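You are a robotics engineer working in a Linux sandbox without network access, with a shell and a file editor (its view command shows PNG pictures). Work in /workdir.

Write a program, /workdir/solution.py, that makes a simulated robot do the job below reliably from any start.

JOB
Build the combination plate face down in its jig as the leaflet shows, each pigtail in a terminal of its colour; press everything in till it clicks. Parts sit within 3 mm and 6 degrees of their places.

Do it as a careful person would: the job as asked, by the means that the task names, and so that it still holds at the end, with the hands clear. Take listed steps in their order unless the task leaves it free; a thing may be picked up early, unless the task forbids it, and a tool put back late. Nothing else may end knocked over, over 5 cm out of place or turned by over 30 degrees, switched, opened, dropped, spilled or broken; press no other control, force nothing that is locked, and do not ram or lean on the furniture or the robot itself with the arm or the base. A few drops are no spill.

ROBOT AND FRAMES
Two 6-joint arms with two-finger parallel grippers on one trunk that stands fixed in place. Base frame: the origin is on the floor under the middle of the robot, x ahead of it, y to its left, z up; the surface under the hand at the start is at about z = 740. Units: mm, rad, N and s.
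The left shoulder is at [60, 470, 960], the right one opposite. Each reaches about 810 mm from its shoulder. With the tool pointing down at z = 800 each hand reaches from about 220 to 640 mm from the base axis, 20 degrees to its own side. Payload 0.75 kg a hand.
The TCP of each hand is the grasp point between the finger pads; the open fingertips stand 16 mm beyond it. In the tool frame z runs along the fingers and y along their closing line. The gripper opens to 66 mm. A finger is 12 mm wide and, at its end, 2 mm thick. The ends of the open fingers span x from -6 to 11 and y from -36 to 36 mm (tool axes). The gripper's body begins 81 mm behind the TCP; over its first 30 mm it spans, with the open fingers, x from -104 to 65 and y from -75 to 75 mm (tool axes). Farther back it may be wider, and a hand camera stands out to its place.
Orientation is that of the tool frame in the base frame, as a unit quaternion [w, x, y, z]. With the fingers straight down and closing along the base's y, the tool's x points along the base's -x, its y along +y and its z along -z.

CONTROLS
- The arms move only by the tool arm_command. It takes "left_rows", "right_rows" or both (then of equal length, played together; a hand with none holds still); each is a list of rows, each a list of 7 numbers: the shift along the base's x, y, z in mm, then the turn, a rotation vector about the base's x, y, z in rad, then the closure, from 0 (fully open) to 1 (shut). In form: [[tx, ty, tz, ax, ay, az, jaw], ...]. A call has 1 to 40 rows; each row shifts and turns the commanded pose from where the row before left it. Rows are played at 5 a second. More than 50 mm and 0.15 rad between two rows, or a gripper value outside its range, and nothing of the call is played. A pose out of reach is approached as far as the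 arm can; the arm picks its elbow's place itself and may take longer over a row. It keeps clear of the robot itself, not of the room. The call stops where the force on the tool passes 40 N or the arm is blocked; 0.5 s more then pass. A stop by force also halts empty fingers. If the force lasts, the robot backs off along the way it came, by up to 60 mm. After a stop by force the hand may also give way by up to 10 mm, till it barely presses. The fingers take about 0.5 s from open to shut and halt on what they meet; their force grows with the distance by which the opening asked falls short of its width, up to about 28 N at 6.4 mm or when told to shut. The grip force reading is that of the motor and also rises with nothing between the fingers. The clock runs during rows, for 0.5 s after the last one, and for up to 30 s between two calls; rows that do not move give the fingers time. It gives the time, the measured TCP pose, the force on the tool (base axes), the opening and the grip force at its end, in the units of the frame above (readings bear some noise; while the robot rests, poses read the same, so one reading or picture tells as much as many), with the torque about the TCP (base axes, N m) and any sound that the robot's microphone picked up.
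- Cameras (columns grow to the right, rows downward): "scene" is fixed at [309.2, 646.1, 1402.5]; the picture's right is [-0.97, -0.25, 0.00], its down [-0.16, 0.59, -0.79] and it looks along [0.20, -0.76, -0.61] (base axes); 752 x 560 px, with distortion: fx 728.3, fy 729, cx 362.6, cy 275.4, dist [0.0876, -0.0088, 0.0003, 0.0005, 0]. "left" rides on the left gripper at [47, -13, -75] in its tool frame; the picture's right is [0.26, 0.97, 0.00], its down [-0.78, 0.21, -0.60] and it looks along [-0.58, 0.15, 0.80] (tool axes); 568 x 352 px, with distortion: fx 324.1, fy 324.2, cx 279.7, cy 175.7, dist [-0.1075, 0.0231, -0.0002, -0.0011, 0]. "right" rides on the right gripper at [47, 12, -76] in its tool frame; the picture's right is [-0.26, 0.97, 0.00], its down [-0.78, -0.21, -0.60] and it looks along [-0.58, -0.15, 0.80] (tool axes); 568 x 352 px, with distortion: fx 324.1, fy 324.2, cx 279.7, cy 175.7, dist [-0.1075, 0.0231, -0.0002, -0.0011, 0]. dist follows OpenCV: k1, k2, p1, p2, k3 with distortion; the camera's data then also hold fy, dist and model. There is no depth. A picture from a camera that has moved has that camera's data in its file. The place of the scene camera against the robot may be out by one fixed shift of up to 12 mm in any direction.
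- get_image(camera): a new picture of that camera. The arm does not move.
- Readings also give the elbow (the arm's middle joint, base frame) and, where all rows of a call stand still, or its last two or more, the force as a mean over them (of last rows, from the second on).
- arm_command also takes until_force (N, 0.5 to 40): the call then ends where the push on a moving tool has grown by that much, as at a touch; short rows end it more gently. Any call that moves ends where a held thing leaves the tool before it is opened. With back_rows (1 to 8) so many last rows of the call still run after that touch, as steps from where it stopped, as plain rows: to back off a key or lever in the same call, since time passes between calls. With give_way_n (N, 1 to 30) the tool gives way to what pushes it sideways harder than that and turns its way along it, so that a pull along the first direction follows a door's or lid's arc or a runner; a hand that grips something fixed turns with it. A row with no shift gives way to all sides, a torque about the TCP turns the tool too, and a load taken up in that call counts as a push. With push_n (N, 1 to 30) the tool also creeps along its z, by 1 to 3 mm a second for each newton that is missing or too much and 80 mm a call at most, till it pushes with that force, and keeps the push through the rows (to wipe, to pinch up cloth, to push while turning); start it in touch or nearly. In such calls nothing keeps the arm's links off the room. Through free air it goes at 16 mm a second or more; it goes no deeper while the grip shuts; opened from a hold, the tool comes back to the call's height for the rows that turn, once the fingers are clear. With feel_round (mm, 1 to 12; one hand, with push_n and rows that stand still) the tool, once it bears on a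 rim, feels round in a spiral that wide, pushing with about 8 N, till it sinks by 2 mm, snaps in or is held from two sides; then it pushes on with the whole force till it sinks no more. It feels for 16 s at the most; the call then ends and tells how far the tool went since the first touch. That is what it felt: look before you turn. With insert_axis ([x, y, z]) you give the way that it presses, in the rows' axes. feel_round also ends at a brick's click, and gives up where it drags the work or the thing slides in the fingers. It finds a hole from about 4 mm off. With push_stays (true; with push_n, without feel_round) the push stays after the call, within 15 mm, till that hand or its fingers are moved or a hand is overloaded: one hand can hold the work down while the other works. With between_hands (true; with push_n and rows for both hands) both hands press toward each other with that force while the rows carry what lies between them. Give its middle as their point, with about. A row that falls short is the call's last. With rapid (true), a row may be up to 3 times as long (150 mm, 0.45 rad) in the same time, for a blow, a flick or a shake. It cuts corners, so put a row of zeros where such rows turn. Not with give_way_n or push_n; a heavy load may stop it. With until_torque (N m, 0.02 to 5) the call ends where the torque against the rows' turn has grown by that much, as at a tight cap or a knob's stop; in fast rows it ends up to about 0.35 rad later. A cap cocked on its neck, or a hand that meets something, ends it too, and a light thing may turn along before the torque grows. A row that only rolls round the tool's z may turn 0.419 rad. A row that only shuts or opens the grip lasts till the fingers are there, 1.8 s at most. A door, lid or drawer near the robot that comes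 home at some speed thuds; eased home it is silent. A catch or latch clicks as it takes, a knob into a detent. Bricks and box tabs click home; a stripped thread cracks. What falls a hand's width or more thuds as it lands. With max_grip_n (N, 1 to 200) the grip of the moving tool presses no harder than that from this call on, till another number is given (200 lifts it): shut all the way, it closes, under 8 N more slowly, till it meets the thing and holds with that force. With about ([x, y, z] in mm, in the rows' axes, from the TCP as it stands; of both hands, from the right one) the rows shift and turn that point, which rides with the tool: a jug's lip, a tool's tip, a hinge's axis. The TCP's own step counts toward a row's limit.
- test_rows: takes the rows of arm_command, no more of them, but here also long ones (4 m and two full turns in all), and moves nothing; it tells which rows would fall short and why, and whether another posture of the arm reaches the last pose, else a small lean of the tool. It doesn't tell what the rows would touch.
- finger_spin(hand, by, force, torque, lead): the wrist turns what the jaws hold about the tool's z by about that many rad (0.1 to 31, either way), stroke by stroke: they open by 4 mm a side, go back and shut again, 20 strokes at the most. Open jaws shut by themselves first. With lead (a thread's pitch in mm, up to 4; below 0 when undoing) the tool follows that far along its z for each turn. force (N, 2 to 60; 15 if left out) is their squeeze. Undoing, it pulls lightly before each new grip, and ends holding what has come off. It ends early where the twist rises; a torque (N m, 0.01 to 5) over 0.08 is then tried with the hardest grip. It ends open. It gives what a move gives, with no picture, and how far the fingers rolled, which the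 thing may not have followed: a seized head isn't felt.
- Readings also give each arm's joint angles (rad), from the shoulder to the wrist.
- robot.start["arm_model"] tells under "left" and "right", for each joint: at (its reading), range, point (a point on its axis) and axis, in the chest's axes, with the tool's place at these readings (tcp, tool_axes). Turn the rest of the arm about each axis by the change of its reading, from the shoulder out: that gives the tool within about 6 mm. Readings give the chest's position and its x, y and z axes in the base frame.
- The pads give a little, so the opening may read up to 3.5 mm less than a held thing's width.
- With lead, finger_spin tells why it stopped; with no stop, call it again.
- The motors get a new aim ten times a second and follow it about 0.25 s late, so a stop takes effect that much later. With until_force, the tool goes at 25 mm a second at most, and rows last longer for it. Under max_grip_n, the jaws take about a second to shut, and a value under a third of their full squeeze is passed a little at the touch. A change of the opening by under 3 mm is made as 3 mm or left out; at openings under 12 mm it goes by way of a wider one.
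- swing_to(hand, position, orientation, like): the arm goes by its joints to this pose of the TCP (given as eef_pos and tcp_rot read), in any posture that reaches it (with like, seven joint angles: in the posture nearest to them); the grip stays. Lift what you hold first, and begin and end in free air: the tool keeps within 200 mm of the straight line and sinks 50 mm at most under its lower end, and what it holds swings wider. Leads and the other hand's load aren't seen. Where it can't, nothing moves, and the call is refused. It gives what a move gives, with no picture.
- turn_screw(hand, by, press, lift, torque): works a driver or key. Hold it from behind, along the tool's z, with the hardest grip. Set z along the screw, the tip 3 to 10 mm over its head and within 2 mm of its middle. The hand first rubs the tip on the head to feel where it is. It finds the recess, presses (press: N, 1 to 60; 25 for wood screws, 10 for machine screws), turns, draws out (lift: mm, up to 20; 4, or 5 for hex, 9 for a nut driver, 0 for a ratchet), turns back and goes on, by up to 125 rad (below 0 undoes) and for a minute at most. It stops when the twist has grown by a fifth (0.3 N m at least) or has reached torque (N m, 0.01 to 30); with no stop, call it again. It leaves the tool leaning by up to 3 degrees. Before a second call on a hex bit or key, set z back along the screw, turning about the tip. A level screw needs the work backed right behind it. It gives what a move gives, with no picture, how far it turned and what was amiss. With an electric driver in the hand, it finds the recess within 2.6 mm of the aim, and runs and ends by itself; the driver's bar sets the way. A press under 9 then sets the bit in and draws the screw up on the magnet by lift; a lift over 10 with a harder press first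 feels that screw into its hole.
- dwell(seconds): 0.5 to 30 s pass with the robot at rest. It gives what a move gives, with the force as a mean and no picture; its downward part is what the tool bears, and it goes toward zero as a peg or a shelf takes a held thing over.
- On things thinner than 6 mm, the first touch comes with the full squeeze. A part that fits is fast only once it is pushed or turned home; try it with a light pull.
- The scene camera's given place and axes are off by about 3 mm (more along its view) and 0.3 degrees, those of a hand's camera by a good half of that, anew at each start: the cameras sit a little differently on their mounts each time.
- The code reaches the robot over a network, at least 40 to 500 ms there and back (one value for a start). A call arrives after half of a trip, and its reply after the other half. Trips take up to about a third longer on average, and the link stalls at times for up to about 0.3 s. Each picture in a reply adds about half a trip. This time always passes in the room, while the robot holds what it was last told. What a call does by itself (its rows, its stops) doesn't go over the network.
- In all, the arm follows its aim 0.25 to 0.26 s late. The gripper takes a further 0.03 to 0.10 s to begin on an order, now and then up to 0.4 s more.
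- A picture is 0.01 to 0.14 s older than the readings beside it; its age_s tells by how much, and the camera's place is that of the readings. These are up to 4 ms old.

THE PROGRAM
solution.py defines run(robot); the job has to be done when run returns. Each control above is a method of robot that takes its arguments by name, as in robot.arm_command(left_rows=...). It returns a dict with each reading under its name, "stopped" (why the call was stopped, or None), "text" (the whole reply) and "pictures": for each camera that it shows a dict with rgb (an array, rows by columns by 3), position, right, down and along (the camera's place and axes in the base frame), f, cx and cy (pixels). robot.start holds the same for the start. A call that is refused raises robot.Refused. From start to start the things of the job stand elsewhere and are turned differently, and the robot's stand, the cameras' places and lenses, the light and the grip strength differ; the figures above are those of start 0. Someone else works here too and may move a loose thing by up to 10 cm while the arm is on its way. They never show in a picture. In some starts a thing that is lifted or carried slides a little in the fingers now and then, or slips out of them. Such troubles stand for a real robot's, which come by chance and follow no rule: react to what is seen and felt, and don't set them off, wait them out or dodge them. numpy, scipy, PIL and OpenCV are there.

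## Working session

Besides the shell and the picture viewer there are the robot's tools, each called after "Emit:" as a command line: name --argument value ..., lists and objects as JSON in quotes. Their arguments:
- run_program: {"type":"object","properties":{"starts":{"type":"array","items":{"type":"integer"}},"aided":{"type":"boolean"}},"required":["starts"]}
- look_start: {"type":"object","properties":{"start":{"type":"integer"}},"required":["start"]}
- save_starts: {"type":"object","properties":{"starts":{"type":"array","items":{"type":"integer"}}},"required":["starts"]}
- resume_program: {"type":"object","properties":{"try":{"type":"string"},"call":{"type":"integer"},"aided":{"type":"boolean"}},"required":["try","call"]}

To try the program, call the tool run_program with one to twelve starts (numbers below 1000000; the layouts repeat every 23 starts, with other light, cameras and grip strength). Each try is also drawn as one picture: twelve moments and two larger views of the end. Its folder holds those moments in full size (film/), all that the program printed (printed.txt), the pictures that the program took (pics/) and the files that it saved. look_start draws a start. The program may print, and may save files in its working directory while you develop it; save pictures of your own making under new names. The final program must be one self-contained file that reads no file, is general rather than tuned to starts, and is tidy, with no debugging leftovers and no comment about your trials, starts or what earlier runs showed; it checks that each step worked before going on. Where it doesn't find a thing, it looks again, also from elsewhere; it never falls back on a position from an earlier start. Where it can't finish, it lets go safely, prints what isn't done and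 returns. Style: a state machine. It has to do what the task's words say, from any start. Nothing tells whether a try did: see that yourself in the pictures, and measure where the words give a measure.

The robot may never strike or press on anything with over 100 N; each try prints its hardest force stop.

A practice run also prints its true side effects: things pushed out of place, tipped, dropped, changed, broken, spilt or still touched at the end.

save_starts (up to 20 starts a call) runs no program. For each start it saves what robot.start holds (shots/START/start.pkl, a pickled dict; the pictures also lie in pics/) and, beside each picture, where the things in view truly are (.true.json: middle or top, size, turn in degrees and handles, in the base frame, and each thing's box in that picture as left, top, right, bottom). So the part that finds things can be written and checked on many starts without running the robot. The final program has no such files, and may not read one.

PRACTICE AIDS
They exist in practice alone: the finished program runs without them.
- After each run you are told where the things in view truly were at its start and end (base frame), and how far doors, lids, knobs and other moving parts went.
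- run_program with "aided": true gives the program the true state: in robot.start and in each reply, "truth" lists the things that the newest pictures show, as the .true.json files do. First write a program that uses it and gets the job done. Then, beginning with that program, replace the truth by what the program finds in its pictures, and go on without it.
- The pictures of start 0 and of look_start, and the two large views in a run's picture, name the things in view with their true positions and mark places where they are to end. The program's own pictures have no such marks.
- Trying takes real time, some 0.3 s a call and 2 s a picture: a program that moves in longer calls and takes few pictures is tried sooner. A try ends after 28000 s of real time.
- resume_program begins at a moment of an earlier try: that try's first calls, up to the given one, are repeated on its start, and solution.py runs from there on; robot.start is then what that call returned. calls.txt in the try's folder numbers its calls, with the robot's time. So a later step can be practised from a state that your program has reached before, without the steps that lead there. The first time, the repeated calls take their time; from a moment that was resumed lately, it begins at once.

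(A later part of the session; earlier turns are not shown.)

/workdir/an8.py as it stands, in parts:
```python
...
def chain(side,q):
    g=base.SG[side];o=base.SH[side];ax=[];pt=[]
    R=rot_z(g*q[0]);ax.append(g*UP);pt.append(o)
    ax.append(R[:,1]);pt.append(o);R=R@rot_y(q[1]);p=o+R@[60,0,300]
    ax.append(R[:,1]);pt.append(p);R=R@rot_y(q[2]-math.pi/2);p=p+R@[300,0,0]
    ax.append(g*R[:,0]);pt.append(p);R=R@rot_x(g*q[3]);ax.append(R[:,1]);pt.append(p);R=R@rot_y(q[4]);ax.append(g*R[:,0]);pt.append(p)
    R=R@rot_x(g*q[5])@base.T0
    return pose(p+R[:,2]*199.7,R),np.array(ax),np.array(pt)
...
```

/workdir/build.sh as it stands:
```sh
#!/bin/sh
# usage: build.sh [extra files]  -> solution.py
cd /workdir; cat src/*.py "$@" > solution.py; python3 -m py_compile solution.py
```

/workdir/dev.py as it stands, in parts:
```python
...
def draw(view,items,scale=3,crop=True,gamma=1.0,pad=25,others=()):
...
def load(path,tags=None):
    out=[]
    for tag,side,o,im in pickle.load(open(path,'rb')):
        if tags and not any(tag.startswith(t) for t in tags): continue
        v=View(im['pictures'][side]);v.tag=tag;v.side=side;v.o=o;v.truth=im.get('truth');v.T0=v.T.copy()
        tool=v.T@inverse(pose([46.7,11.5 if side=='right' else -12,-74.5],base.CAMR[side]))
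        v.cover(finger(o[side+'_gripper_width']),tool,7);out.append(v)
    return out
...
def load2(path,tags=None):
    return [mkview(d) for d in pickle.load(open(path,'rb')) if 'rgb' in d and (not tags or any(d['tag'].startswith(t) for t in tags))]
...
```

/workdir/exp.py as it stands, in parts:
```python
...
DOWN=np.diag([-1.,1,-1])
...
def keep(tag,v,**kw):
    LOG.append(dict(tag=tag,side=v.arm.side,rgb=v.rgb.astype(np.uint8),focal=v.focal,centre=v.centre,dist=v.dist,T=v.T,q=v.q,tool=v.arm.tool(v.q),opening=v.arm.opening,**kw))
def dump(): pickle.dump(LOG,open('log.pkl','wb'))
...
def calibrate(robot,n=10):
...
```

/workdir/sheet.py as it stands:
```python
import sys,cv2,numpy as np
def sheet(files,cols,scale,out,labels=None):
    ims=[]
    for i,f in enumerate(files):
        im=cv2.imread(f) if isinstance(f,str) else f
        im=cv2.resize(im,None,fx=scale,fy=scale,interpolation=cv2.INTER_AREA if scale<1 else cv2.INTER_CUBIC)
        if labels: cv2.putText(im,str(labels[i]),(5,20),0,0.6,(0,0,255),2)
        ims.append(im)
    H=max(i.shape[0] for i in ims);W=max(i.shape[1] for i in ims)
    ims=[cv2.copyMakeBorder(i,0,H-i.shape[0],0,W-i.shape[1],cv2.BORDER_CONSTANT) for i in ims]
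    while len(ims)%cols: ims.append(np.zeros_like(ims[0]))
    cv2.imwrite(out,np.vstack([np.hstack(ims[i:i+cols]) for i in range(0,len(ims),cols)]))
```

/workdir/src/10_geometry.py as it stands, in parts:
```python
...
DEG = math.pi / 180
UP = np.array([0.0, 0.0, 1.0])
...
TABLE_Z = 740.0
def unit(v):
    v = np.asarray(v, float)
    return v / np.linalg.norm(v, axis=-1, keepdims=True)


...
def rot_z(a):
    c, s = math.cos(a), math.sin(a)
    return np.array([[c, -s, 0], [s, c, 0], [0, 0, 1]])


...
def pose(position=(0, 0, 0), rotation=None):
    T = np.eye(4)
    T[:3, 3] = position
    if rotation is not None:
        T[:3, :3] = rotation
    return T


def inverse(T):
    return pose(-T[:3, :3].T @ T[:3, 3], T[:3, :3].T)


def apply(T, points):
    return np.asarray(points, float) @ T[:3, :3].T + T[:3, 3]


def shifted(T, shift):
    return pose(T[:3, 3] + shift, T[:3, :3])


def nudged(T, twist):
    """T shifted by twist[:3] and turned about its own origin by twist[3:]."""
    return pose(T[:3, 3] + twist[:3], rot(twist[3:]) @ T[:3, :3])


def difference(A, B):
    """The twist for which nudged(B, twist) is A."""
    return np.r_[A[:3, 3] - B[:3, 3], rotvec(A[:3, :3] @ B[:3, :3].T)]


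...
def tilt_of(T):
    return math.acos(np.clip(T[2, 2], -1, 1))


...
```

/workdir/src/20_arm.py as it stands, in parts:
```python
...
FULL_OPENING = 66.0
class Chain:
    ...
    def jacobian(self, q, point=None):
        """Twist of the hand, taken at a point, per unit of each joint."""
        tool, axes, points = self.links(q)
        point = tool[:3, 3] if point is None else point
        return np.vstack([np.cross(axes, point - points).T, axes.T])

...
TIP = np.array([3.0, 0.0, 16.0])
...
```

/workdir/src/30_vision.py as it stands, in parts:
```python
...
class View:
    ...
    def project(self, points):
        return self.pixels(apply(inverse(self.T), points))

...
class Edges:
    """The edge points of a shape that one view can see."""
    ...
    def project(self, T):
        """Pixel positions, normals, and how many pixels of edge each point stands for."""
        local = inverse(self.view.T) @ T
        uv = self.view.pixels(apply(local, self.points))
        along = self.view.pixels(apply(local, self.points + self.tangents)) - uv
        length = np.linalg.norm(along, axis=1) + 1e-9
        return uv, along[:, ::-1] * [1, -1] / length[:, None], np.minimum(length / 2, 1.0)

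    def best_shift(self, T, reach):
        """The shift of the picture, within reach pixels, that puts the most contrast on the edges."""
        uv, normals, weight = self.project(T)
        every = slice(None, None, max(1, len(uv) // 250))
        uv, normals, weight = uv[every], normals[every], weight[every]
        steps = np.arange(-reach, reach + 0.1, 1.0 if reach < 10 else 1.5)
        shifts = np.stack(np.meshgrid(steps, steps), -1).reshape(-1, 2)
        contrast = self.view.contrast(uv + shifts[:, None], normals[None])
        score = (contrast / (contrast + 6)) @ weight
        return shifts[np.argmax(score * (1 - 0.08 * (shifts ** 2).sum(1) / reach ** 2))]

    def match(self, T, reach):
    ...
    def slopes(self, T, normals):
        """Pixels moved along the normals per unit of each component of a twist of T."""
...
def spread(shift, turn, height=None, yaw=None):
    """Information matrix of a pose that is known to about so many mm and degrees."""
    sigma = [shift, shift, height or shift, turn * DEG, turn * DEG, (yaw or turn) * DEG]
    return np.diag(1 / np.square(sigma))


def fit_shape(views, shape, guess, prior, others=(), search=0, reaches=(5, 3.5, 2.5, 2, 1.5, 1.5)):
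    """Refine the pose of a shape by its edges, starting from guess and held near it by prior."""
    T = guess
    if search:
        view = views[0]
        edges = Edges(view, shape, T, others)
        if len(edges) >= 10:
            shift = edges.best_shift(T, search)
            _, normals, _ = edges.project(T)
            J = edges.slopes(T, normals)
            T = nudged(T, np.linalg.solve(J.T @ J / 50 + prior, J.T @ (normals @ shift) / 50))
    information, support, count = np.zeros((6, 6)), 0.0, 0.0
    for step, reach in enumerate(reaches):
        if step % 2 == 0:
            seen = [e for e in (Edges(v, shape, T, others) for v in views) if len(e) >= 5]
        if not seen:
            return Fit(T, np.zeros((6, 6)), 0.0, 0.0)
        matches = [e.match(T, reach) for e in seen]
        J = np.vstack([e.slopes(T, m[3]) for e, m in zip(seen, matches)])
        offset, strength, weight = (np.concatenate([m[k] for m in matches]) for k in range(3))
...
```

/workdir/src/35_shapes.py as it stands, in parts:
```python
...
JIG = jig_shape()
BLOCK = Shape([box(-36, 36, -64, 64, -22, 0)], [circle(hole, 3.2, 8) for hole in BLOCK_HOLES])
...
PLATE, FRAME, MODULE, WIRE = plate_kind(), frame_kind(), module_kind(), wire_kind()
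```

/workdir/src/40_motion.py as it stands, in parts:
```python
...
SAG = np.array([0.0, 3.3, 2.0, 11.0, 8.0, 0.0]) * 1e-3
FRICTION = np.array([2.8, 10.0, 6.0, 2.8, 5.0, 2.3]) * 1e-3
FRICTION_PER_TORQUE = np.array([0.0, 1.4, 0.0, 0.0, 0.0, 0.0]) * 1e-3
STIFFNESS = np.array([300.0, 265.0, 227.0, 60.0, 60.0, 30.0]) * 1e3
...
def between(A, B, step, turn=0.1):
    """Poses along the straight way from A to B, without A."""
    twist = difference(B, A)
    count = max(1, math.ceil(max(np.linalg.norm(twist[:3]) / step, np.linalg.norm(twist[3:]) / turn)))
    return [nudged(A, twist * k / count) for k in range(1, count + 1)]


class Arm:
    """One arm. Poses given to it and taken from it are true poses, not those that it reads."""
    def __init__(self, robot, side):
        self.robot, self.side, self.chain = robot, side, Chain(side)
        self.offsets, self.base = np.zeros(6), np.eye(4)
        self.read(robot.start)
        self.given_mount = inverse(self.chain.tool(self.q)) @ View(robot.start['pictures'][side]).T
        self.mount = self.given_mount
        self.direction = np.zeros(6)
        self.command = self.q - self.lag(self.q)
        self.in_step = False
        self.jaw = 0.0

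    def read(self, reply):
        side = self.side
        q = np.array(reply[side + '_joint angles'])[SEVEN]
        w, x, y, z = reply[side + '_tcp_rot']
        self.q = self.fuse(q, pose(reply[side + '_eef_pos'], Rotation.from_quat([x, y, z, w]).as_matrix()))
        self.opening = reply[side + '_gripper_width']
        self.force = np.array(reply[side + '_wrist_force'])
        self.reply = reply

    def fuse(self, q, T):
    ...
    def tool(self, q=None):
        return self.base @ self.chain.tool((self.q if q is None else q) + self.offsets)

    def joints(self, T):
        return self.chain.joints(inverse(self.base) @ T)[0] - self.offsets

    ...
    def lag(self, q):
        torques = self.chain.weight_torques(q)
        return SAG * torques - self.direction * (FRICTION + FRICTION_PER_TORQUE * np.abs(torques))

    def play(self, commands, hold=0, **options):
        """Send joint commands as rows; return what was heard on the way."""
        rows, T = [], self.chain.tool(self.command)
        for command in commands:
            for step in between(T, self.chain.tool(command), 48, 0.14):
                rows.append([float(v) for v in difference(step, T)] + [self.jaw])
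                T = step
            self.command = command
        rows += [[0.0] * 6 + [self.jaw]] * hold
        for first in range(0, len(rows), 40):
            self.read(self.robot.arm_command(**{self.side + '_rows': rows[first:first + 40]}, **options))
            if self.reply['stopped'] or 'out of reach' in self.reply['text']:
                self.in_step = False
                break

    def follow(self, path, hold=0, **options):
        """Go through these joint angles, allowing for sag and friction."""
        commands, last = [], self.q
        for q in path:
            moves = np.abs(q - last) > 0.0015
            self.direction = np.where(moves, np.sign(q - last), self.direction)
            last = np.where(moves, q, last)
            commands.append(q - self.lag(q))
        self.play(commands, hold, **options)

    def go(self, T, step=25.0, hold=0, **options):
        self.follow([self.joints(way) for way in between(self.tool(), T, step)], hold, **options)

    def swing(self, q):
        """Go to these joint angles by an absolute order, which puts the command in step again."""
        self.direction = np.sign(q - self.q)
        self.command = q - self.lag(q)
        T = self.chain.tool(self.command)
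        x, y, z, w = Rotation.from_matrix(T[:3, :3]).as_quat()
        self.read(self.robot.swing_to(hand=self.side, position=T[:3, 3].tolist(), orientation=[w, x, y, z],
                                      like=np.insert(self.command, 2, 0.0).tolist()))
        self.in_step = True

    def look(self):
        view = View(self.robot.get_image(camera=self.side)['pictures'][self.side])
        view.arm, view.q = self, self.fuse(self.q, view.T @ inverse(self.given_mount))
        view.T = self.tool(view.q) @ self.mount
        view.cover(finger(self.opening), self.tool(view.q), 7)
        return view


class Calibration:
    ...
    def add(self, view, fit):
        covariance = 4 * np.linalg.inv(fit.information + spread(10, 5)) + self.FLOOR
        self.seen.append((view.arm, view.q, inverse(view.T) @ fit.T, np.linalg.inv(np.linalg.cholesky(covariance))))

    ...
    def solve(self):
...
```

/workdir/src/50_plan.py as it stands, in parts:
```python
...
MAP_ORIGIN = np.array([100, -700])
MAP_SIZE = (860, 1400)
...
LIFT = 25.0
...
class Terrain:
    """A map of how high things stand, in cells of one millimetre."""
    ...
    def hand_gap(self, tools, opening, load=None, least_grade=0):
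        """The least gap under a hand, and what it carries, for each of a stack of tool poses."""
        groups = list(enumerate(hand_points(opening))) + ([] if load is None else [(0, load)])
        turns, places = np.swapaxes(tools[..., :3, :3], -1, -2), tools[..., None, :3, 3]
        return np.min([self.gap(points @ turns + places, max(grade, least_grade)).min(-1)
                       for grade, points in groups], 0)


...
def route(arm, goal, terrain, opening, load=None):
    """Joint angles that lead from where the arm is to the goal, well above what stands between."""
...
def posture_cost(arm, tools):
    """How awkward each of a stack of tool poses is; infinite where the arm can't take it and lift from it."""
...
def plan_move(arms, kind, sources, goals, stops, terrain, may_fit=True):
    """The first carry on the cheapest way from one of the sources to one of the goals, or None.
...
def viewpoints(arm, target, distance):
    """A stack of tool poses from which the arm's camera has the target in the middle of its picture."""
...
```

```bash
cd /workdir && cat exp.py dev.py
```

```text
import pickle
np.set_printoptions(precision=2,suppress=True,linewidth=200)
DOWN=np.diag([-1.,1,-1])
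LOG=[]
def keep(tag,v,**kw):
    LOG.append(dict(tag=tag,side=v.arm.side,rgb=v.rgb.astype(np.uint8),focal=v.focal,centre=v.centre,dist=v.dist,T=v.T,q=v.q,tool=v.arm.tool(v.q),opening=v.arm.opening,**kw))
def dump(): pickle.dump(LOG,open('log.pkl','wb'))
def lean(az,t,roll): return rot_z(az)@rot_y(-t)@DOWN@rot_z(roll)
def view_poses(arm,target,rng,n,J,dist=(170,240),zmin=800,side=0.9,steep=-0.55):
    P=[]
    for k in range(3000):
        a0=heading(target-arm.chain.shoulder)
        R=lean(a0+rng.uniform(-side,side),rng.uniform(0,45)*DEG,rng.uniform(-2.9,2.9));C=R@arm.mount[:3,:3];v=C[:,2]
        if v[2]>steep: continue
        d=rng.uniform(*dist)
        p=target-v*d+C[:,1]*d*0.12-R@arm.mount[:3,3];T=pose(p,R);q=arm.joints(T)
        if not arm.reaches(T) or abs(q[3])>1.2 or q[4]<0.3: continue
        B=apply(T,[[x,y,z] for x in (-110,65) for y in (-75,75) for z in (-81,-150)]+[[0,-36,16],[0,36,16]])
        if B[:,2].min()<zmin or ((B-[J[0]+200,0,740])@[-0.855,0,0.52]).min()<25: continue
        if B[(B[:,1]<J[1]-40)&(B[:,0]>J[0]-40),2].min(initial=1000)<850: continue
        P.append((q[5],T))
        if len(P)==n: break
    return [T for _,T in sorted(P,key=lambda b:b[0])]
def hop(a,T,h=40):
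    up=np.array([0,0,h*1.]);up[:2]=unit(a.chain.shoulder[:2]-T[:2,3])*8
    a.swing(a.joints(shifted(T,up)));a.go(T,hold=2)
def home(a): a.swing(a.joints(pose([330,-350*a.chain.sign,1000],DOWN)))
def calibrate(robot,n=10):
    A=[Arm(robot,'right'),Arm(robot,'left')]
    b=[t for t in robot.start['truth'] if t['name']=='blue pigtail'][0]['centre']
    cal=Calibration(A,pose([b[0]-61,b[1]+138,756.]));rng=np.random.default_rng(0);views=[]
    for a in A: home(a)
    for a in A:
        for T in view_poses(a,cal.jig[:3,3],rng,n,cal.jig[:3,3]):
            hop(a,T);v=a.look();best=None;views.append(v)
            for k in range(6):
                g=cal.jig if k==0 else nudged(cal.jig,np.r_[rng.normal(size=3)*3,rng.normal(size=3)*.02])
                f=fit_shape([v],JIG,g,spread(6,2),search=30 if cal.count(a)<2 else 10,reaches=(8,6,4,3,2,2));f=fit_shape([v],JIG,f.T,spread(10,5),reaches=(2,1.5,1.5,1.5))
                if best is None or f.support>best.support: best=f
                if f.support>0.66: break
            d=difference(best.T,cal.jig)
            if VERB: print(a.side,'%.2f'%best.support,d[:3],d[3:]/DEG)
            if best.support>0.55: cal.add(v,best);cal.solve()
            a.go(shifted(a.tool(),[0,0,40]))
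        home(a)
    for v in views: v.T=v.arm.tool(v.q)@v.arm.mount;keep('jig',v,J=cal.jig)
    for a in A: print(a.side,a.offsets/DEG,a.mount[:3,3],difference(a.base@pose(a.chain.shoulder),pose(a.chain.shoulder))*[1,1,1,57,57,57])
    print('jig',cal.jig[:3,3],rotvec(cal.jig[:3,:3])/DEG)
    return A,cal
import glob,pickle,json,sys
src=''.join(open(f).read() for f in sorted(glob.glob('/workdir/src/*.py')))
exec(compile(src,'sol','exec'))
from sheet import sheet
np.set_printoptions(precision=2,suppress=True,linewidth=200)
def draw(view,items,scale=3,crop=True,gamma=1.0,pad=25,others=()):
    im=(255*(np.clip(view.rgb[:,:,::-1],0,255)/255)**gamma).astype(np.uint8)
    im=cv2.resize(im,None,fx=scale,fy=scale,interpolation=cv2.INTER_CUBIC);all_=[]
    cols=[(0,0,255),(255,0,0),(255,0,255),(0,160,0),(0,255,255),(255,255,0)]
    for k,(shape,T) in enumerate(items):
        e=Edges(view,shape,T,[o for j,o in enumerate(items) if j!=k]+list(others))
        if not len(e): continue
        uv=e.project(T)[0];all_.append(uv)
        for u in uv: cv2.circle(im,tuple(np.rint(((u+.5)*scale-.5)*4).astype(int)),4 if scale>=2 else 2,cols[k%6],-1,cv2.LINE_AA,2)
    if crop and all_:
        uv=np.vstack(all_);a=np.maximum(uv.min(0)-pad,0)*scale;b=(uv.max(0)+pad)*scale
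        im=im[int(a[1]):int(b[1]),int(a[0]):int(b[0])]
    return im
import base
def load(path,tags=None):
    out=[]
    for tag,side,o,im in pickle.load(open(path,'rb')):
        if tags and not any(tag.startswith(t) for t in tags): continue
        v=View(im['pictures'][side]);v.tag=tag;v.side=side;v.o=o;v.truth=im.get('truth');v.T0=v.T.copy()
        tool=v.T@inverse(pose([46.7,11.5 if side=='right' else -12,-74.5],base.CAMR[side]))
        v.cover(finger(o[side+'_gripper_width']),tool,7);out.append(v)
    return out
from scipy.spatial import cKDTree
def rectify(v,T,xr,yr,z,s=5,gamma=1,grid=10):
    xs=np.arange(xr[0],xr[1],1/s);ys=np.arange(yr[0],yr[1],1/s)
    P=np.stack(np.broadcast_arrays(xs[None,:],ys[::-1,None],z),-1)
    uv=v.project(apply(T,P));im=sample(v.rgb,uv)
    im=np.ascontiguousarray((255*(im[:,:,::-1]/255)**gamma).astype(np.uint8))
    for x in range(int(math.ceil(xr[0]/grid))*grid,int(xr[1]),grid):
        for y in range(int(math.ceil(yr[0]/grid))*grid,int(yr[1]),grid):
            c=(int((x-xr[0])*s),int((yr[1]-y)*s)-1);cv2.circle(im,c,3 if x==0 or y==0 else 1,(0,0,255),-1)
    return im
def tune(make,p,items,free,iters=6,reach=2,prior=spread(5,3),others=lambda v:(),quiet=False):
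    """items: list of [view,T]"""
    p=dict(p)
    for it in range(iters):
        S=make(**p);D=[]
        for k in free:
            S2=make(**{**p,k:p[k]+1e-3});d,i=cKDTree(S2.points).query(S.points);dd=(S2.points[i]-S.points)/1e-3;dd[d>5e-3]=0;D.append(dd)
        tree=cKDTree(S.points);n=len(free);H=np.eye(n)*0.5;g=np.zeros(n);sup=[]
        for item in items:
            v,T=item;f=fit_shape([v],S,T,prior,others(v),reaches=(reach+.5,reach,1.5));item[1]=T=f.T;sup.append(f.support)
            e=Edges(v,S,T,others(v));idx=tree.query(e.points)[1];off,st,w,nr=e.match(T,reach);J=e.slopes(T,nr)
            A=np.stack([((d[idx]@T[:3,:3].T)*J[:,:3]).sum(1) for d in D],1);W=st*w/(1+(off/(reach/2))**2)**2
            Hp=J.T@(J*W[:,None])+prior;B=A.T@(J*W[:,None]);M=np.linalg.inv(Hp)
            H+=A.T@(A*W[:,None])-B@M@B.T;g+=A.T@(W*off)-B@M@(J.T@(W*off))
        dp=np.linalg.solve(H,g)
        for k,x in zip(free,dp): p[k]+=x
    print('support %.3f'%np.mean(sup),', '.join('%s=%.2f(%.2f)'%(k,p[k],s) for k,s in zip(free,np.sqrt(np.diag(np.linalg.inv(H))))))
    return p
def mkview(d):
    T=d['T'];v=View(dict(rgb=d['rgb'],f=d['focal'][0],fy=d['focal'][1],cx=d['centre'][0],cy=d['centre'][1],dist=d['dist'],position=T[:3,3],right=T[:3,0],down=T[:3,1],along=T[:3,2]))
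    v.d=d;v.tag=d['tag']
    if d.get('tool') is not None: v.cover(finger(d['opening']),d['tool'],4)
    return v
def load2(path,tags=None):
    return [mkview(d) for d in pickle.load(open(path,'rb')) if 'rgb' in d and (not tags or any(d['tag'].startswith(t) for t in tags))]
def crop(v,p,r,scale=4,gamma=1):
    uv=v.project(np.array(p,float));d=np.linalg.norm(v.T[:3,3]-p);k=r*v.focal[0]/d
    M=np.array([[1,0,k-uv[0]],[0,1,k-uv[1]]])*(r*scale/k)
    im=cv2.warpAffine(v.rgb[:,:,::-1],M,(int(2*r*scale),)*2,flags=cv2.INTER_CUBIC)
    return (255*(np.clip(im,0,255)/255)**gamma).astype(np.uint8)
def tune2(make,p,views,T,free,iters=6,reach=2,others=(),pp=0.5,pprior=spread(3,2)):
    p=dict(p);n=len(free);T0=T
    for it in range(iters):
        S=make(**p);D=[]
        for k in free:
            S2=make(**{**p,k:p[k]+1e-3});d,i=cKDTree(S2.points).query(S.points);dd=(S2.points[i]-S.points)/1e-3;dd[d>5e-3]=0;D.append(dd)
        tree=cKDTree(S.points);H=np.zeros((n+6,n+6));H[:n,:n]=np.eye(n)*pp;H[n:,n:]=pprior;g=np.zeros(n+6);g[n:]=-pprior@difference(T,T0);sup=[];pr=spread(0.15,0.08)
        for v in views:
            f=fit_shape([v],S,T,pr,others,reaches=(reach,));sup.append(f.support)
            e=Edges(v,S,T,others);idx=tree.query(e.points)[1];off,st,w,nr=e.match(T,reach);J=e.slopes(T,nr)
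            A=np.c_[np.stack([((d[idx]@T[:3,:3].T)*J[:,:3]).sum(1) for d in D],1),J];W=st*w/(1+(off/(reach/2))**2)**2
            Hp=J.T@(J*W[:,None])+pr;B=A.T@(J*W[:,None]);M=np.linalg.inv(Hp)
            H+=A.T@(A*W[:,None])-B@M@B.T;g+=A.T@(W*off)-B@M@(J.T@(W*off))
        dp=np.linalg.solve(H,g);T=nudged(T,dp[n:])
        for k,x in zip(free,dp): p[k]+=x
    print('support %.3f'%np.mean(sup),', '.join('%s=%.2f(%.2f)'%(k,p[k],s) for k,s in zip(free,np.sqrt(np.diag(np.linalg.inv(H))))),T[:3,3],'tilt %.2f'%(tilt_of(T)/DEG))
    return p,T
```

View /workdir/start0/pics/000_scene.png

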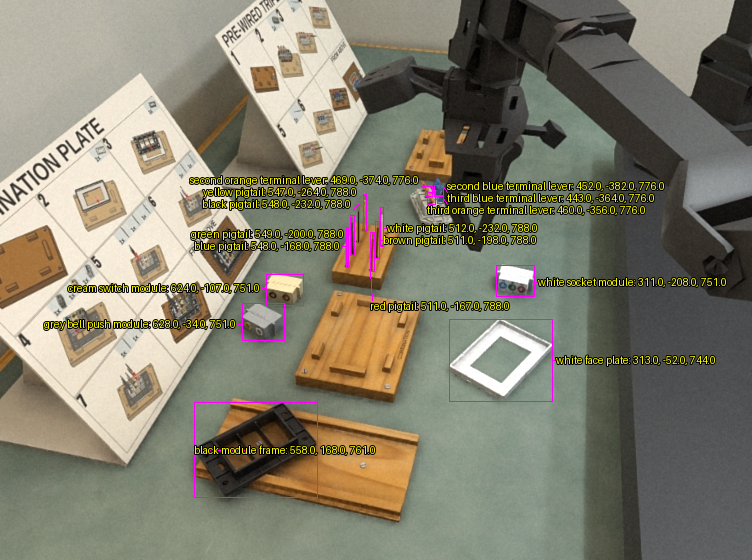

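```bash
cd /workdir && cat e4.py; python3 -c "
import json
t=json.load(open('shots/0/pics/000_scene.true.json'))
print(json.dumps(t)[:3000])
"; ls runs/012_start0 runs/008_start0; cat sheet.py
```

```text
def solve(a,goal,point,soft):
    T=a.tool();p=apply(T,point);e=np.r_[apply(goal,point)-p,difference(goal,T)[3:]]
    J=a.chain.jacobian(a.q+a.offsets,p);W=1/np.array([.15,.15,1.,.01,.01,.01])
    return np.linalg.solve((J.T*W**2)@J+np.diag(1/np.square(soft)),(J.T*W**2)@e)
def err(a,goal,point): return apply(a.tool(),point)-apply(goal,point)
def inc(a,dq,n=2,hold=1):
    old=a.lag(a.q);a.direction=np.where(np.abs(dq)>0.0007,np.sign(dq),a.direction);c=a.command-(a.lag(a.q)-old)
    a.play([c+dq*k/n for k in range(1,n+1)],hold)
def run(robot):
    a=Arm(robot,'right');home(Arm(robot,'left'));rng=np.random.default_rng(0);P=np.array([30,0,55.])
    hop(a,pose([490,-30,900],lean(0.8,25*DEG,0)))
    for mode in 'ABCD':
        E=[];trim=np.zeros((3,6))
        for k in range(9):
            T=pose([490,-30,880]+rng.uniform(-15,15,3),lean(0.8,27*DEG,0))
            a.go(shifted(T,[-30,-40,40]));a.go(shifted(T,[0,0,12]));a.go(T,step=3,hold=1);e=[err(a,T,P)]
            for i in range(4):
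                if np.linalg.norm(e[-1][:2])>0.4:
                    if mode=='A': inc(a,solve(a,T,P,[.004,.002,.002,.01,.01,.01]))
                    if mode=='B': inc(a,0.6*solve(a,T,P,[.004,.002,.002,.01,.01,.01]))
                    if mode=='C':
                        dq=solve(a,T,P,[.004,.002,.002,.01,.01,.01]);m=np.abs(dq)>0.0007;a.direction=np.where(m,np.sign(dq),a.direction)
                        c=np.where(m,a.q+dq-a.lag(a.q),a.command);a.play([c],1)
                    if mode=='D':
                        dq=solve(a,T,P,[.001,.0005,.0005,.01,.01,.01]);a.play([a.command+dq*1.3],1)
                e.append(err(a,T,P))
            G=shifted(T,[0,0,-4]);inc(a,a.joints(shifted(a.tool(),[0,0,-4]))-a.q,3);e.append(err(a,G,P));E.append(e)
        E=np.array(E);r=np.linalg.norm(E[...,:2],axis=-1)
        print(mode,'rms',np.sqrt((r**2).mean(0)),'max',r.max(0),'z',E[...,2].mean(0),E[:,-1,2].std().round(1))
{"time_s": 0.0, "things": [{"name": "white face plate", "centre": [313.0, -52.0, 744.0], "size": [118.0, 79.0, 9.0], "yaw": 64.0, "tilt": 0, "foot_top_z": [740.0, 749.0], "box": [449, 319, 552, 401]}, {"name": "black module frame", "centre": [558.0, 168.0, 761.0], "size": [112.0, 73.0, 16.0], "yaw": -129.0, "tilt": 0, "foot_top_z": [753.0, 769.0], "box": [194, 402, 317, 497]}, {"name": "white socket module", "centre": [311.0, -208.0, 751.0], "size": [22.0, 51.0, 34.0], "yaw": 84.0, "tilt": 90, "foot_top_z": [740.0, 762.0], "box": [496, 265, 534, 296]}, {"name": "cream switch module", "centre": [624.0, -107.0, 751.0], "size": [22.0, 51.0, 34.0], "yaw": 88.0, "tilt": 90, "foot_top_z": [740.0, 762.0], "box": [266, 274, 303, 305]}, {"name": "grey bell push module", "centre": [628.0, -34.0, 751.0], "size": [22.0, 51.0, 34.0], "yaw": 68.0, "tilt": 90, "foot_top_z": [740.0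, 762.0], "box": [242, 303, 284, 340]}, {"name": "blue pigtail", "centre": [548.0, -168.0, 788.0], "size": [4.0, 4.0, 76.0], "yaw": -90.0, "tilt": 2, "foot_top_z": [750.0, 826.0], "box": [346, 227, 348, 267]}, {"name": "green pigtail", "centre": [549.0, -200.0, 788.0], "size": [4.0, 4.0, 76.0], "yaw": -90.0, "tilt": 2, "foot_top_z": [750.0, 826.0], "box": [350, 215, 354, 255]}, {"name": "red pigtail", "centre": [511.0, -167.0, 788.0], "size": [4.0, 4.0, 76.0], "yaw": -90.0, "tilt": 2, "foot_top_z": [750.0, 826.0], "box": [370, 232, 374, 271]}, {"name": "black pigtail", "centre": [548.0, -232.0, 788.0], "size": [4.0, 4.0, 76.0], "yaw": -90.0, "tilt": 2, "foot_top_z": [750.0, 826.0], "box": [357, 204, 359, 243]}, {"name": "brown pigtail", "centre": [511.0, -198.0, 788.0], "size": [4.0, 4.0, 76.0], "yaw": -90.0, "tilt": 2, "foot_top_z": [750.0, 826.0], "box": [375, 221, 379, 258]}, {"name": "yellow pigtail", "centre": [547.0, -264.0, 788.0], "size": [4.0, 4.0, 76.0], "yaw": -90.0, "tilt": 2, "foot_top_z": [750.0, 826.0], "box": [363, 194, 366, 231]}, {"name": "white pigtail", "centre": [512.0, -232.0, 788.0], "size": [4.0, 4.0, 76.0], "yaw": -90.0, "tilt": 2, "foot_top_z": [750.0, 826.0], "box": [380, 207, 383, 246]}, {"name": "third blue terminal lever", "centre": [443.0, -364.0, 776.0], "moves": "turns", "axis": [-0.42, 0.91, 0.0], "pivot": [447.0, -362.0, 769.0], "now": 60.0, "shut_open": [0.0, 60.0], "box": [437, 195, 443, 203]}, {"name": "third orange terminal lever", "centre": [460.0, -356.0, 776.0], "moves": "turns", "axis": [0.42, -0.91, 0.0], "pivot": [456.0, -358.0, 769.0], "now": 60.0, "shut_open": [0.0, 60.0], "box": [427, 192, 435, 204]}, {"name": "second blue terminal lever", "centre": [452.0, -382.0, 776.0], "moves": "turns", "axis": [-0.42, 0.91, 0.0], "pivot":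 [456.0, -380.0, 769.0], "now": 60.0, "shut_open": [0.0, 60.0], "box": [434, 185, 443, 196]}, {"name": "second orange terminal lever", "centre": [469.0, -374.0, 776.0], "moves": "turns", "axis": [0.42, -0.91, 0.0], "pivot": [465.0, -376.0, 769.0], "now": 60.0, "shut_open": [0.0, 60.0], "box": [425, 186, 432, 196]}]}
runs/008_start0:
calls.txt
film
film.png
log.pkl
pics
printed.txt
solution.py
import sys,cv2,numpy as np
def sheet(files,cols,scale,out,labels=None):
    ims=[]
    for i,f in enumerate(files):
        im=cv2.imread(f) if isinstance(f,str) else f
        im=cv2.resize(im,None,fx=scale,fy=scale,interpolation=cv2.INTER_AREA if scale<1 else cv2.INTER_CUBIC)
        if labels: cv2.putText(im,str(labels[i]),(5,20),0,0.6,(0,0,255),2)
        ims.append(im)
    H=max(i.shape[0] for i in ims);W=max(i.shape[1] for i in ims)
    ims=[cv2.copyMakeBorder(i,0,H-i.shape[0],0,W-i.shape[1],cv2.BORDER_CONSTANT) for i in ims]
    while len(ims)%cols: ims.append(np.zeros_like(ims[0]))
    cv2.imwrite(out,np.vstack([np.hstack(ims[i:i+cols]) for i in range(0,len(ims),cols)]))ls: cannot access 'runs/012_start0': No such file or directory
```

```bash
cd /workdir && python3 - <<'EOF'
import re
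s=open('src/40_motion.py').read()
s=s.replace('''        self.direction = np.zeros(6)
        self.command =''','''        self.direction = np.ones(6)
        self.trim = np.zeros((2, 6))
        self.command =''')
s=s.replace('''        self.in_step = False
        self.jaw = 0.0
''','''        self.jaw = 0.0
        self.heard = []
''')
s=s.replace('''        return SAG * torques - self.direction * (FRICTION + FRICTION_PER_TORQUE * np.abs(torques))
''','''        friction = FRICTION + FRICTION_PER_TORQUE * np.abs(torques)
        return SAG * torques - self.direction * friction + np.where(self.direction > 0, *self.trim)

    def learn_lag(self, moved):
        """Adapt the lag of the joints that have just moved through free air and come to rest."""
        surprise = np.clip(self.q - self.command - self.lag(self.q), -0.01, 0.01) * moved
        self.trim += 0.2 * surprise * np.array([self.direction > 0, self.direction < 0])
''')
s=s.replace('''        """Send joint commands as rows; return what was heard on the way."""''','''        """Send joint commands as rows; False if the arm was stopped."""''')
s=s.replace('''            if self.reply['stopped'] or 'out of reach' in self.reply['text']:
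                self.in_step = False
                break
''','''            if self.reply['stopped'] or 'out of reach' in self.reply['text']:
                self.command = self.q - self.lag(self.q)
                return False
        return True
''')
s=s.replace('''        self.play(commands, hold, **options)

    def go(self, T, step=25.0, hold=0, **options):
        self.follow([self.joints(way) for way in between(self.tool(), T, step)], hold, **options)
''','''        return self.play(commands, hold, **options)

    def go(self, T, step=25.0, hold=0, **options):
        return self.follow([self.joints(way) for way in between(self.tool(), T, step)], hold, **options)

    def settle(self, goal, point, tolerance=0.5, tries=6):
        """Bring a point of the tool over the place that it has at the goal; return the miss that is left."""
        scale = np.array([0.15, 0.15, 1.0, 0.01, 0.01, 0.01])
        reluctance = np.diag(1 / np.square([0.004, 0.002, 0.002, 0.01, 0.01, 0.01]))
        for left in range(tries, -1, -1):
            T, before = self.tool(), self.q
            miss = np.r_[apply(goal, point) - apply(T, point), difference(goal, T)[3:]]
            if np.linalg.norm(miss[:2]) < tolerance or not left:
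                return np.linalg.norm(miss[:2])
            J = self.chain.jacobian(self.q + self.offsets, apply(T, point)) / scale[:, None]
            step = np.linalg.solve(J.T @ J + reluctance, J.T @ (miss / scale))
            moves = np.abs(step) > 0.0007
            self.direction = np.where(moves, np.sign(step), self.direction)
            self.play([np.where(moves, self.q + step - self.lag(self.q), self.command)], hold=1)
            self.learn_lag(moves & (((self.q - before) * self.direction > 0.001) | (np.abs(step) > 0.0015)))

    def sink(self, depth, step=2.0, hold=1, **options):
        """Lower the command by depth, keeping the corrections that it holds."""
        change, old_lag = self.joints(shifted(self.tool(), -depth * UP)) - self.q, self.lag(self.q)
        self.direction = np.where(np.abs(change) > 0.0007, np.sign(change), self.direction)
        start, count = self.command + old_lag - self.lag(self.q), math.ceil(abs(depth) / step)
        return self.play([start + change * k / count for k in range(1, count + 1)], hold, **options)

    def press(self, force, point):
        """Push straight down with about this force, at a point of the tool."""
        J = self.chain.jacobian(self.q + self.offsets, apply(self.tool(), point))
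        goal = self.q - self.lag(self.q) - force * J[2] / STIFFNESS
        return self.play(np.linspace(self.command, goal, 4)[1:], hold=2)

    def open_to(self, opening, **options):
        self.jaw = float(np.clip(1 - opening / FULL_OPENING, 0, 1))
        self.play([], hold=3, **options)
''')
s=s.replace('''        self.in_step = True
''','')
s=s.replace('''        self.reply = reply
''','''        self.reply = reply
''')
open('src/40_motion.py','w').write(s)
s=open('src/30_vision.py').read()
s+='''

def search_shape(views, shape, guesses, prior, reach, others=(), kept=5):
    """Fits of a shape, best first, from rough guesses that may be out by reach mm."""
    ranked = []
    for T in guesses:
        H, g, score = prior.copy(), np.zeros(6), 0.0
        for view in views:
            edges = Edges(view, shape, T, others)
            if len(edges) >= 10:
                shift, merit = edges.best_shift(T, reach * view.focal[0] / np.linalg.norm(view.T[:3, 3] - T[:3, 3]))
                normals = edges.project(T)[1]
                J = edges.slopes(T, normals)[:, :3]
                H[:3, :3] += J.T @ J / 50
                g[:3] += J.T @ (normals @ shift) / 50
                score += merit
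        ranked.append((score, nudged(T, np.linalg.solve(H, g))))
    ranked.sort(key=lambda entry: -entry[0])
    fits = [fit_shape(views, shape, T, prior, others, (8, 6, 4, 3, 2, 2, 1.5, 1.5)) for _, T in ranked[:kept]]
    return sorted(fits, key=lambda fit: -fit.support)
'''
s=s.replace('''        """The shift of the picture, within reach pixels, that puts the most contrast on the edges."""''','''        """The shift of the picture, within reach pixels, that puts the most contrast on the edges, and its merit."""''')
s=s.replace('''        score = (contrast / (contrast + 6)) @ weight
        return shifts[np.argmax(score * (1 - 0.08 * (shifts ** 2).sum(1) / reach ** 2))]
''','''        merit = (contrast / (contrast + 6)) @ weight / weight.sum() * (1 - 0.08 * (shifts ** 2).sum(1) / reach ** 2)
        return shifts[np.argmax(merit)], merit.max()
''')
a=s.index('    if search:');b=s.index('    information, support, count = np.zeros')
s=s[:a]+s[b:]
s=s.replace('others=(), search=0, reaches=','others=(), reaches=')
open('src/30_vision.py','w').write(s)
s=open('exp.py').read()
s=s.replace("f=fit_shape([v],JIG,g,spread(6,2),search=30 if cal.count(a)<2 else 10,reaches=(8,6,4,3,2,2));","f=search_shape([v],JIG,[g],spread(6,2),20 if cal.count(a)<2 else 7)[0];")
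open('exp.py','w').write(s)
EOF
cat > t1.py <<'EOF'
from dev import *
import time
V=load2('runs/008_start0/log.pkl')
print([(v.tag,v.d['side']) for v in V if v.tag!='jig'])
ims=[]
for tag,kind,xy,z in (('plate',PLATE,(310,-48),740),('frame',FRAME,(550,171),745),('socket',MODULE,(308,-204),740)):
    vs=[v for v in V if v.tag==tag][:2];t=time.time()
    G=[pose([xy[0],xy[1],z],rot_z(a*DEG))@R for R in kind.rests for a in range(0,180 if kind is not MODULE else 360,15)]
    F=search_shape(vs,kind.shape,G,spread(10,8,10,15),10)
    print(tag,'%.1fs'%(time.time()-t))
    for f in F: print('  %.2f'%f.support,f.T[:3,3],Rotation.from_matrix(f.T[:3,:3]).as_euler('ZYX')/DEG)
    ims+=[cv2.resize(draw(v,[(kind.shape,F[0].T)],scale=2),(400,300)) for v in vs]
sheet(ims,2,1,'v/t.png')
EOF
python3 t1.py
```

```text
[('plate', 'right'), ('plate', 'right'), ('plate', 'right'), ('plate', 'right'), ('plate', 'right'), ('plate', 'right'), ('plate', 'right'), ('socket', 'right'), ('socket', 'right'), ('socket', 'right'), ('socket', 'right'), ('socket', 'right'), ('socket', 'right'), ('socket', 'right'), ('frame', 'left'), ('frame', 'left'), ('frame', 'left'), ('frame', 'left'), ('frame', 'left'), ('frame', 'left'), ('frame', 'left'), ('block', 'right'), ('block', 'right'), ('block', 'right'), ('block', 'right'), ('block', 'right'), ('block', 'right'), ('block', 'right')]
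plate 0.8s
  0.86 [307.45 -51.82 738.47] [154.13   0.78   0.02]
  0.70 [307.3  -51.78 738.71] [154.29  -1.9    1.43]
  0.15 [311.75 -48.67 746.32] [140.21  -5.27  -3.82]
  0.11 [309.39 -47.09 745.63] [-2.7  -9.01  2.4 ]
  0.11 [307.98 -48.74 741.04] [103.54   0.63   0.14]
frame 1.0s
  0.63 [553.25 167.63 751.85] [140.41   0.02   0.01]
  0.33 [552.37 167.54 750.63] [144.76   5.01   1.31]
  0.24 [550.77 173.42 740.68] [89.56  4.02  1.05]
  0.17 [551.77 167.96 752.86] [75.74  0.18  0.27]
  0.15 [549.33 167.06 751.27] [105.23  -1.7   -0.17]
socket 2.3s
  0.71 [ 302.62 -224.02  750.22] [173.63  -0.59  89.89]
  0.71 [ 302.62 -224.02  750.21] [173.62  -0.58  89.87]
  0.71 [ 302.62 -224.02  750.21] [ -6.37   0.59 -89.88]
  0.18 [ 325.74 -203.1   749.02] [-89.97   1.75  87.49]
  0.18 [ 325.74 -203.1   749.03] [ 90.03  -1.79 -87.46]
```

```bash
cd /workdir && cat > src/60_bench.py <<'EOF'


# ---------------------------------------------------------------------------
# What is known of the table, and the skills of the hands on it.
# ---------------------------------------------------------------------------

class Trouble(Exception):
    """A step didn't work out."""


class Part:
    """A part of the job: T is where it was last seen."""

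    def __init__(self, name, kind):
        self.name, self.kind = name, kind
        self.T = None
        self.fitted = False

    @property
    def centre(self):
        return apply(self.T, self.kind.centre)


def grip_spread(tool, T):
    """Information matrix of a held part's pose: the pads leave it free only in their own plane."""
    R = tool[:3, :3].T
    arm = np.cross(np.eye(3), tool[:3, 3] - T[:3, 3]).T
    A = np.block([[R, R @ arm], [np.zeros((3, 3)), R]]) / np.array([3, 0.4, 3, DEG, 6 * DEG, DEG])[:, None]
    return A.T @ A


class Bench:
    """The table with what stands on it, and both arms."""

    def __init__(self, robot):
        self.robot = robot
        self.right, self.left = self.arms = [Arm(robot, 'right'), Arm(robot, 'left')]
        self.ground = np.full(MAP_SIZE, TABLE_Z, np.float32)
        self.jig = self.block = None
        self.parts = []
        self.parked = set()

    def things(self, without=None):
        things = [(JIG, self.jig), (BLOCK, self.block)]
        things += [(part.kind.shape, part.T) for part in self.parts if part is not without]
        return [(shape, T) for shape, T in things if T is not None]

    def things_near(self, point, without=None):
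        return [(shape, T) for shape, T in self.things(without) if np.linalg.norm(T[:2, 3] - point[:2]) < 170]

    def terrain(self, without=None):
        return Terrain(self.ground, self.things(without))

    def park(self, arm):
        if arm not in self.parked:
            place = arm.chain.shoulder + [270, 40 * arm.chain.sign, 40]
            self.travel(arm, pose(place, DOWN), alone=False)
            self.parked.add(arm)

    def travel(self, arm, goal, part=None, held=None, alone=True):
        """Bring a hand, with the part that it may hold, to a pose in free air."""
        if alone:
            self.park(self.left if arm is self.right else self.right)
        self.parked.discard(arm)
        load = None if part is None else apply(held, part.kind.points)
        way = route(arm, goal, self.terrain(part), arm.opening, load)
        if not arm.follow(way[:-1]):
            raise Trouble(f'the {arm.side} arm was stopped on its way')
        arm.swing(way[-1])

    def view_of(self, target, distance, earlier=(), arms=None, slope=60 * DEG):
        """Take a picture of a point, from another side than the earlier pictures."""
        terrain, choices = self.terrain(), []
        for arm in arms or self.arms:
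            tools = viewpoints(arm, target, distance)
            sight = tools[:, :3, :3] @ arm.mount[:3, 2]
            cost = 0.5 * posture_cost(arm, tools) + 4 * (np.arcsin(-sight[:, 2]) - slope) ** 2
            cost += 0.15 * np.abs(arm.joints(tools) - arm.q).sum(1) + 0.3 * (arm in self.parked)
            for view in earlier:
                cost += 4 * np.exp(8 * (sight @ unit(target - view.T[:3, 3]) - 1))
            for k in np.argsort(cost)[:60]:
                if np.isfinite(cost[k]) and terrain.hand_gap(tools[k], FULL_OPENING, least_grade=2) > 15:
                    choices.append((cost[k], arm, tools[k]))
                    break
        if not choices:
            if distance > 450:
                raise Trouble('there is no place to look from')
            return self.view_of(target, distance + 50, earlier, arms, slope)
        _, arm, tool = min(choices, key=lambda choice: choice[0])
        self.travel(arm, tool)
        if arm.opening < FULL_OPENING - 3:
            arm.open_to(FULL_OPENING)
        return arm.look()

    def take(self, arm, part, grip, source):
        """Close the fingers on a part; return its pose in the hand."""
        goal = source @ grip.T
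        terrain, lift = self.terrain(part), LIFT
        self.travel(arm, shifted(goal, max(lift, apply(source, part.kind.points)[:, 2].max() - goal[2, 3] + 20) * UP))
        arm.open_to(grip.opening)
        arm.go(shifted(goal, 12 * UP), 8)
        arm.go(shifted(goal, 6 * UP), 3, hold=1)
        miss = arm.settle(goal, TIP, 0.8)
        arm.sink(arm.tool()[2, 3] - goal[2, 3])
        e = difference(arm.tool(), goal)
        arm.open_to(0)
        print('take', part.name, 'miss %.1f' % miss, e[:3], e[3:] / DEG, 'width', arm.opening, 'of', grip.width)
        if not grip.width - 4.5 < arm.opening < grip.width + 2.5:
            raise Trouble('missed')
        return inverse(grip.T)

    def in_hand(self, arm, part, held, view):
        tool = arm.tool()
        T = tool @ held
        fit = search_shape([view], part.kind.shape, [T], grip_spread(tool, T), 4)[0]
        keep('held ' + part.name, view, P=fit.T)
        d = difference(inverse(tool) @ fit.T, held)
        print('  in hand %.2f' % fit.support, d[:3], d[3:] / DEG)
        return inverse(tool) @ fit.T
EOF
cat > e6.py <<'EOF'
VERB=False
def say(a): print('    ',a.reply['stopped'],a.force,{k:v for k,v in a.reply.items() if 'sound' in k or 'hear' in k})
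def locate(B,p,c,z=740):
    t=np.array([c[0],c[1],c[2]]);vs=[]
    for k in range(2): vs.append(B.view_of(t,190,vs));keep('loc '+p.name,vs[-1])
    k=p.kind
    G=[pose([c[0],c[1],z],rot_z(a*DEG))@R for R in k.rests[:2] for a in range(0,180 if k is not MODULE else 360,10)]
    F=search_shape(vs,k.shape,G,spread(10,8,10,15),12,B.things_near(t,p));p.T=F[0].T
    print('locate',p.name,[v.arm.side for v in vs],'%.2f'%F[0].support,p.T[:3,3],Rotation.from_matrix(p.T[:3,:3]).as_euler('ZYX')/DEG)
def put(B,mv,p,held,touch,forces=()):
    a=mv.arm;a.go(shifted(a.tool(),30*UP),8)
    B.travel(a,shifted(mv.target@inverse(held),(touch+20)*UP),p,held)
    held=B.in_hand(a,p,held,a.look());goal=mv.target@inverse(held)
    a.go(shifted(goal,(touch+10)*UP),6);a.go(shifted(goal,(touch+4)*UP),3,hold=1)
    m=a.settle(goal,held[:3,3]);a.sink(a.tool()[2,3]-goal[2,3]+1)
    d=difference(a.tool()@held,mv.target);print('  lowered miss %.1f'%m,d[:3],d[3:]/DEG);say(a)
    for f in forces:
        a.press(f,held[:3,3]*[0,0,0]+TIP);d=difference(a.tool()@held,mv.target);print('  press',f,d[:3],d[3:]/DEG);say(a)
        if 'click' in a.reply['text']: print(a.reply['text'][-300:]);break
    if forces: a.press(0,TIP)
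    a.open_to(mv.grip.opening);a.go(shifted(a.tool(),35*UP),6);p.T=mv.target
    if mv.final:
        v=B.view_of(p.centre,190);f=fit_shape([v],p.kind.shape,p.T,spread(3,3),B.things_near(p.centre,p));keep('done '+p.name,v,P=f.T)
        d=difference(f.T,p.T);print('  seen %.2f'%f.support,d[:3],d[3:]/DEG)
def setup(robot):
    A,cal=calibrate(robot,6);B=Bench(robot);B.right,B.left=B.arms=A;B.jig=cal.jig;J=cal.jig[:3,3]
    B.block=pose(J+[39,-185,6])
    x,y=np.mgrid[:MAP_SIZE[0],:MAP_SIZE[1]]+MAP_ORIGIN[:,None,None]
    B.ground[:]=np.maximum(740,np.minimum(740+(x-J[0]-200)*1.7,1020));B.ground[x<210]=840
    B.ground[(abs(x-J[0]-39)<25)&(abs(y-J[1]+185)<55)]=828;B.ground[(y<-310)&(x>390)]=800
    B.ground[(abs(x-500)<100)&(abs(y-170)<55)]=753
    return B
def run(robot):
    tr={t['name']:np.array(t['centre'])-[5,0,0] for t in robot.start['truth']}
    B=setup(robot)
    P=[Part(n,k) for n,k in (('white face plate',PLATE),('black module frame',FRAME),('white socket module',MODULE),('cream switch module',MODULE),('grey bell push module',MODULE))];B.parts=P
    try:
        for p in P: locate(B,p,tr[p.name],752 if p.kind is FRAME else 740)
        for p,z,touch,forces in ((P[0],0,9.7,()),(P[1],2,6.7,(8,14,20,27,33))):
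            goals=[B.jig@pose([0,0,z],rot_z(a)) for a in (0,math.pi)]
            mv=plan_move(B.arms,p.kind,[(p.T,0)],goals,[],B.terrain(p));print('move',mv.arm.side,mv.cost,tilt_of(mv.source@mv.grip.T@pose(rotation=DOWN))/DEG,mv.grip.width)
            put(B,mv,p,B.take(mv.arm,p,mv.grip,mv.source),touch,forces)
    finally:
        dump();pickle.dump(dict(jig=B.jig,ground=B.ground,P=[(p.name,p.T) for p in P],arms=[(a.offsets,a.base,a.mount,a.trim,a.given_mount) for a in B.arms]),open('state.pkl','wb'))
        print([a.trim*1000 for a in B.arms])
EOF
./build.sh exp.py e6.py
```

```text
(no output)
```

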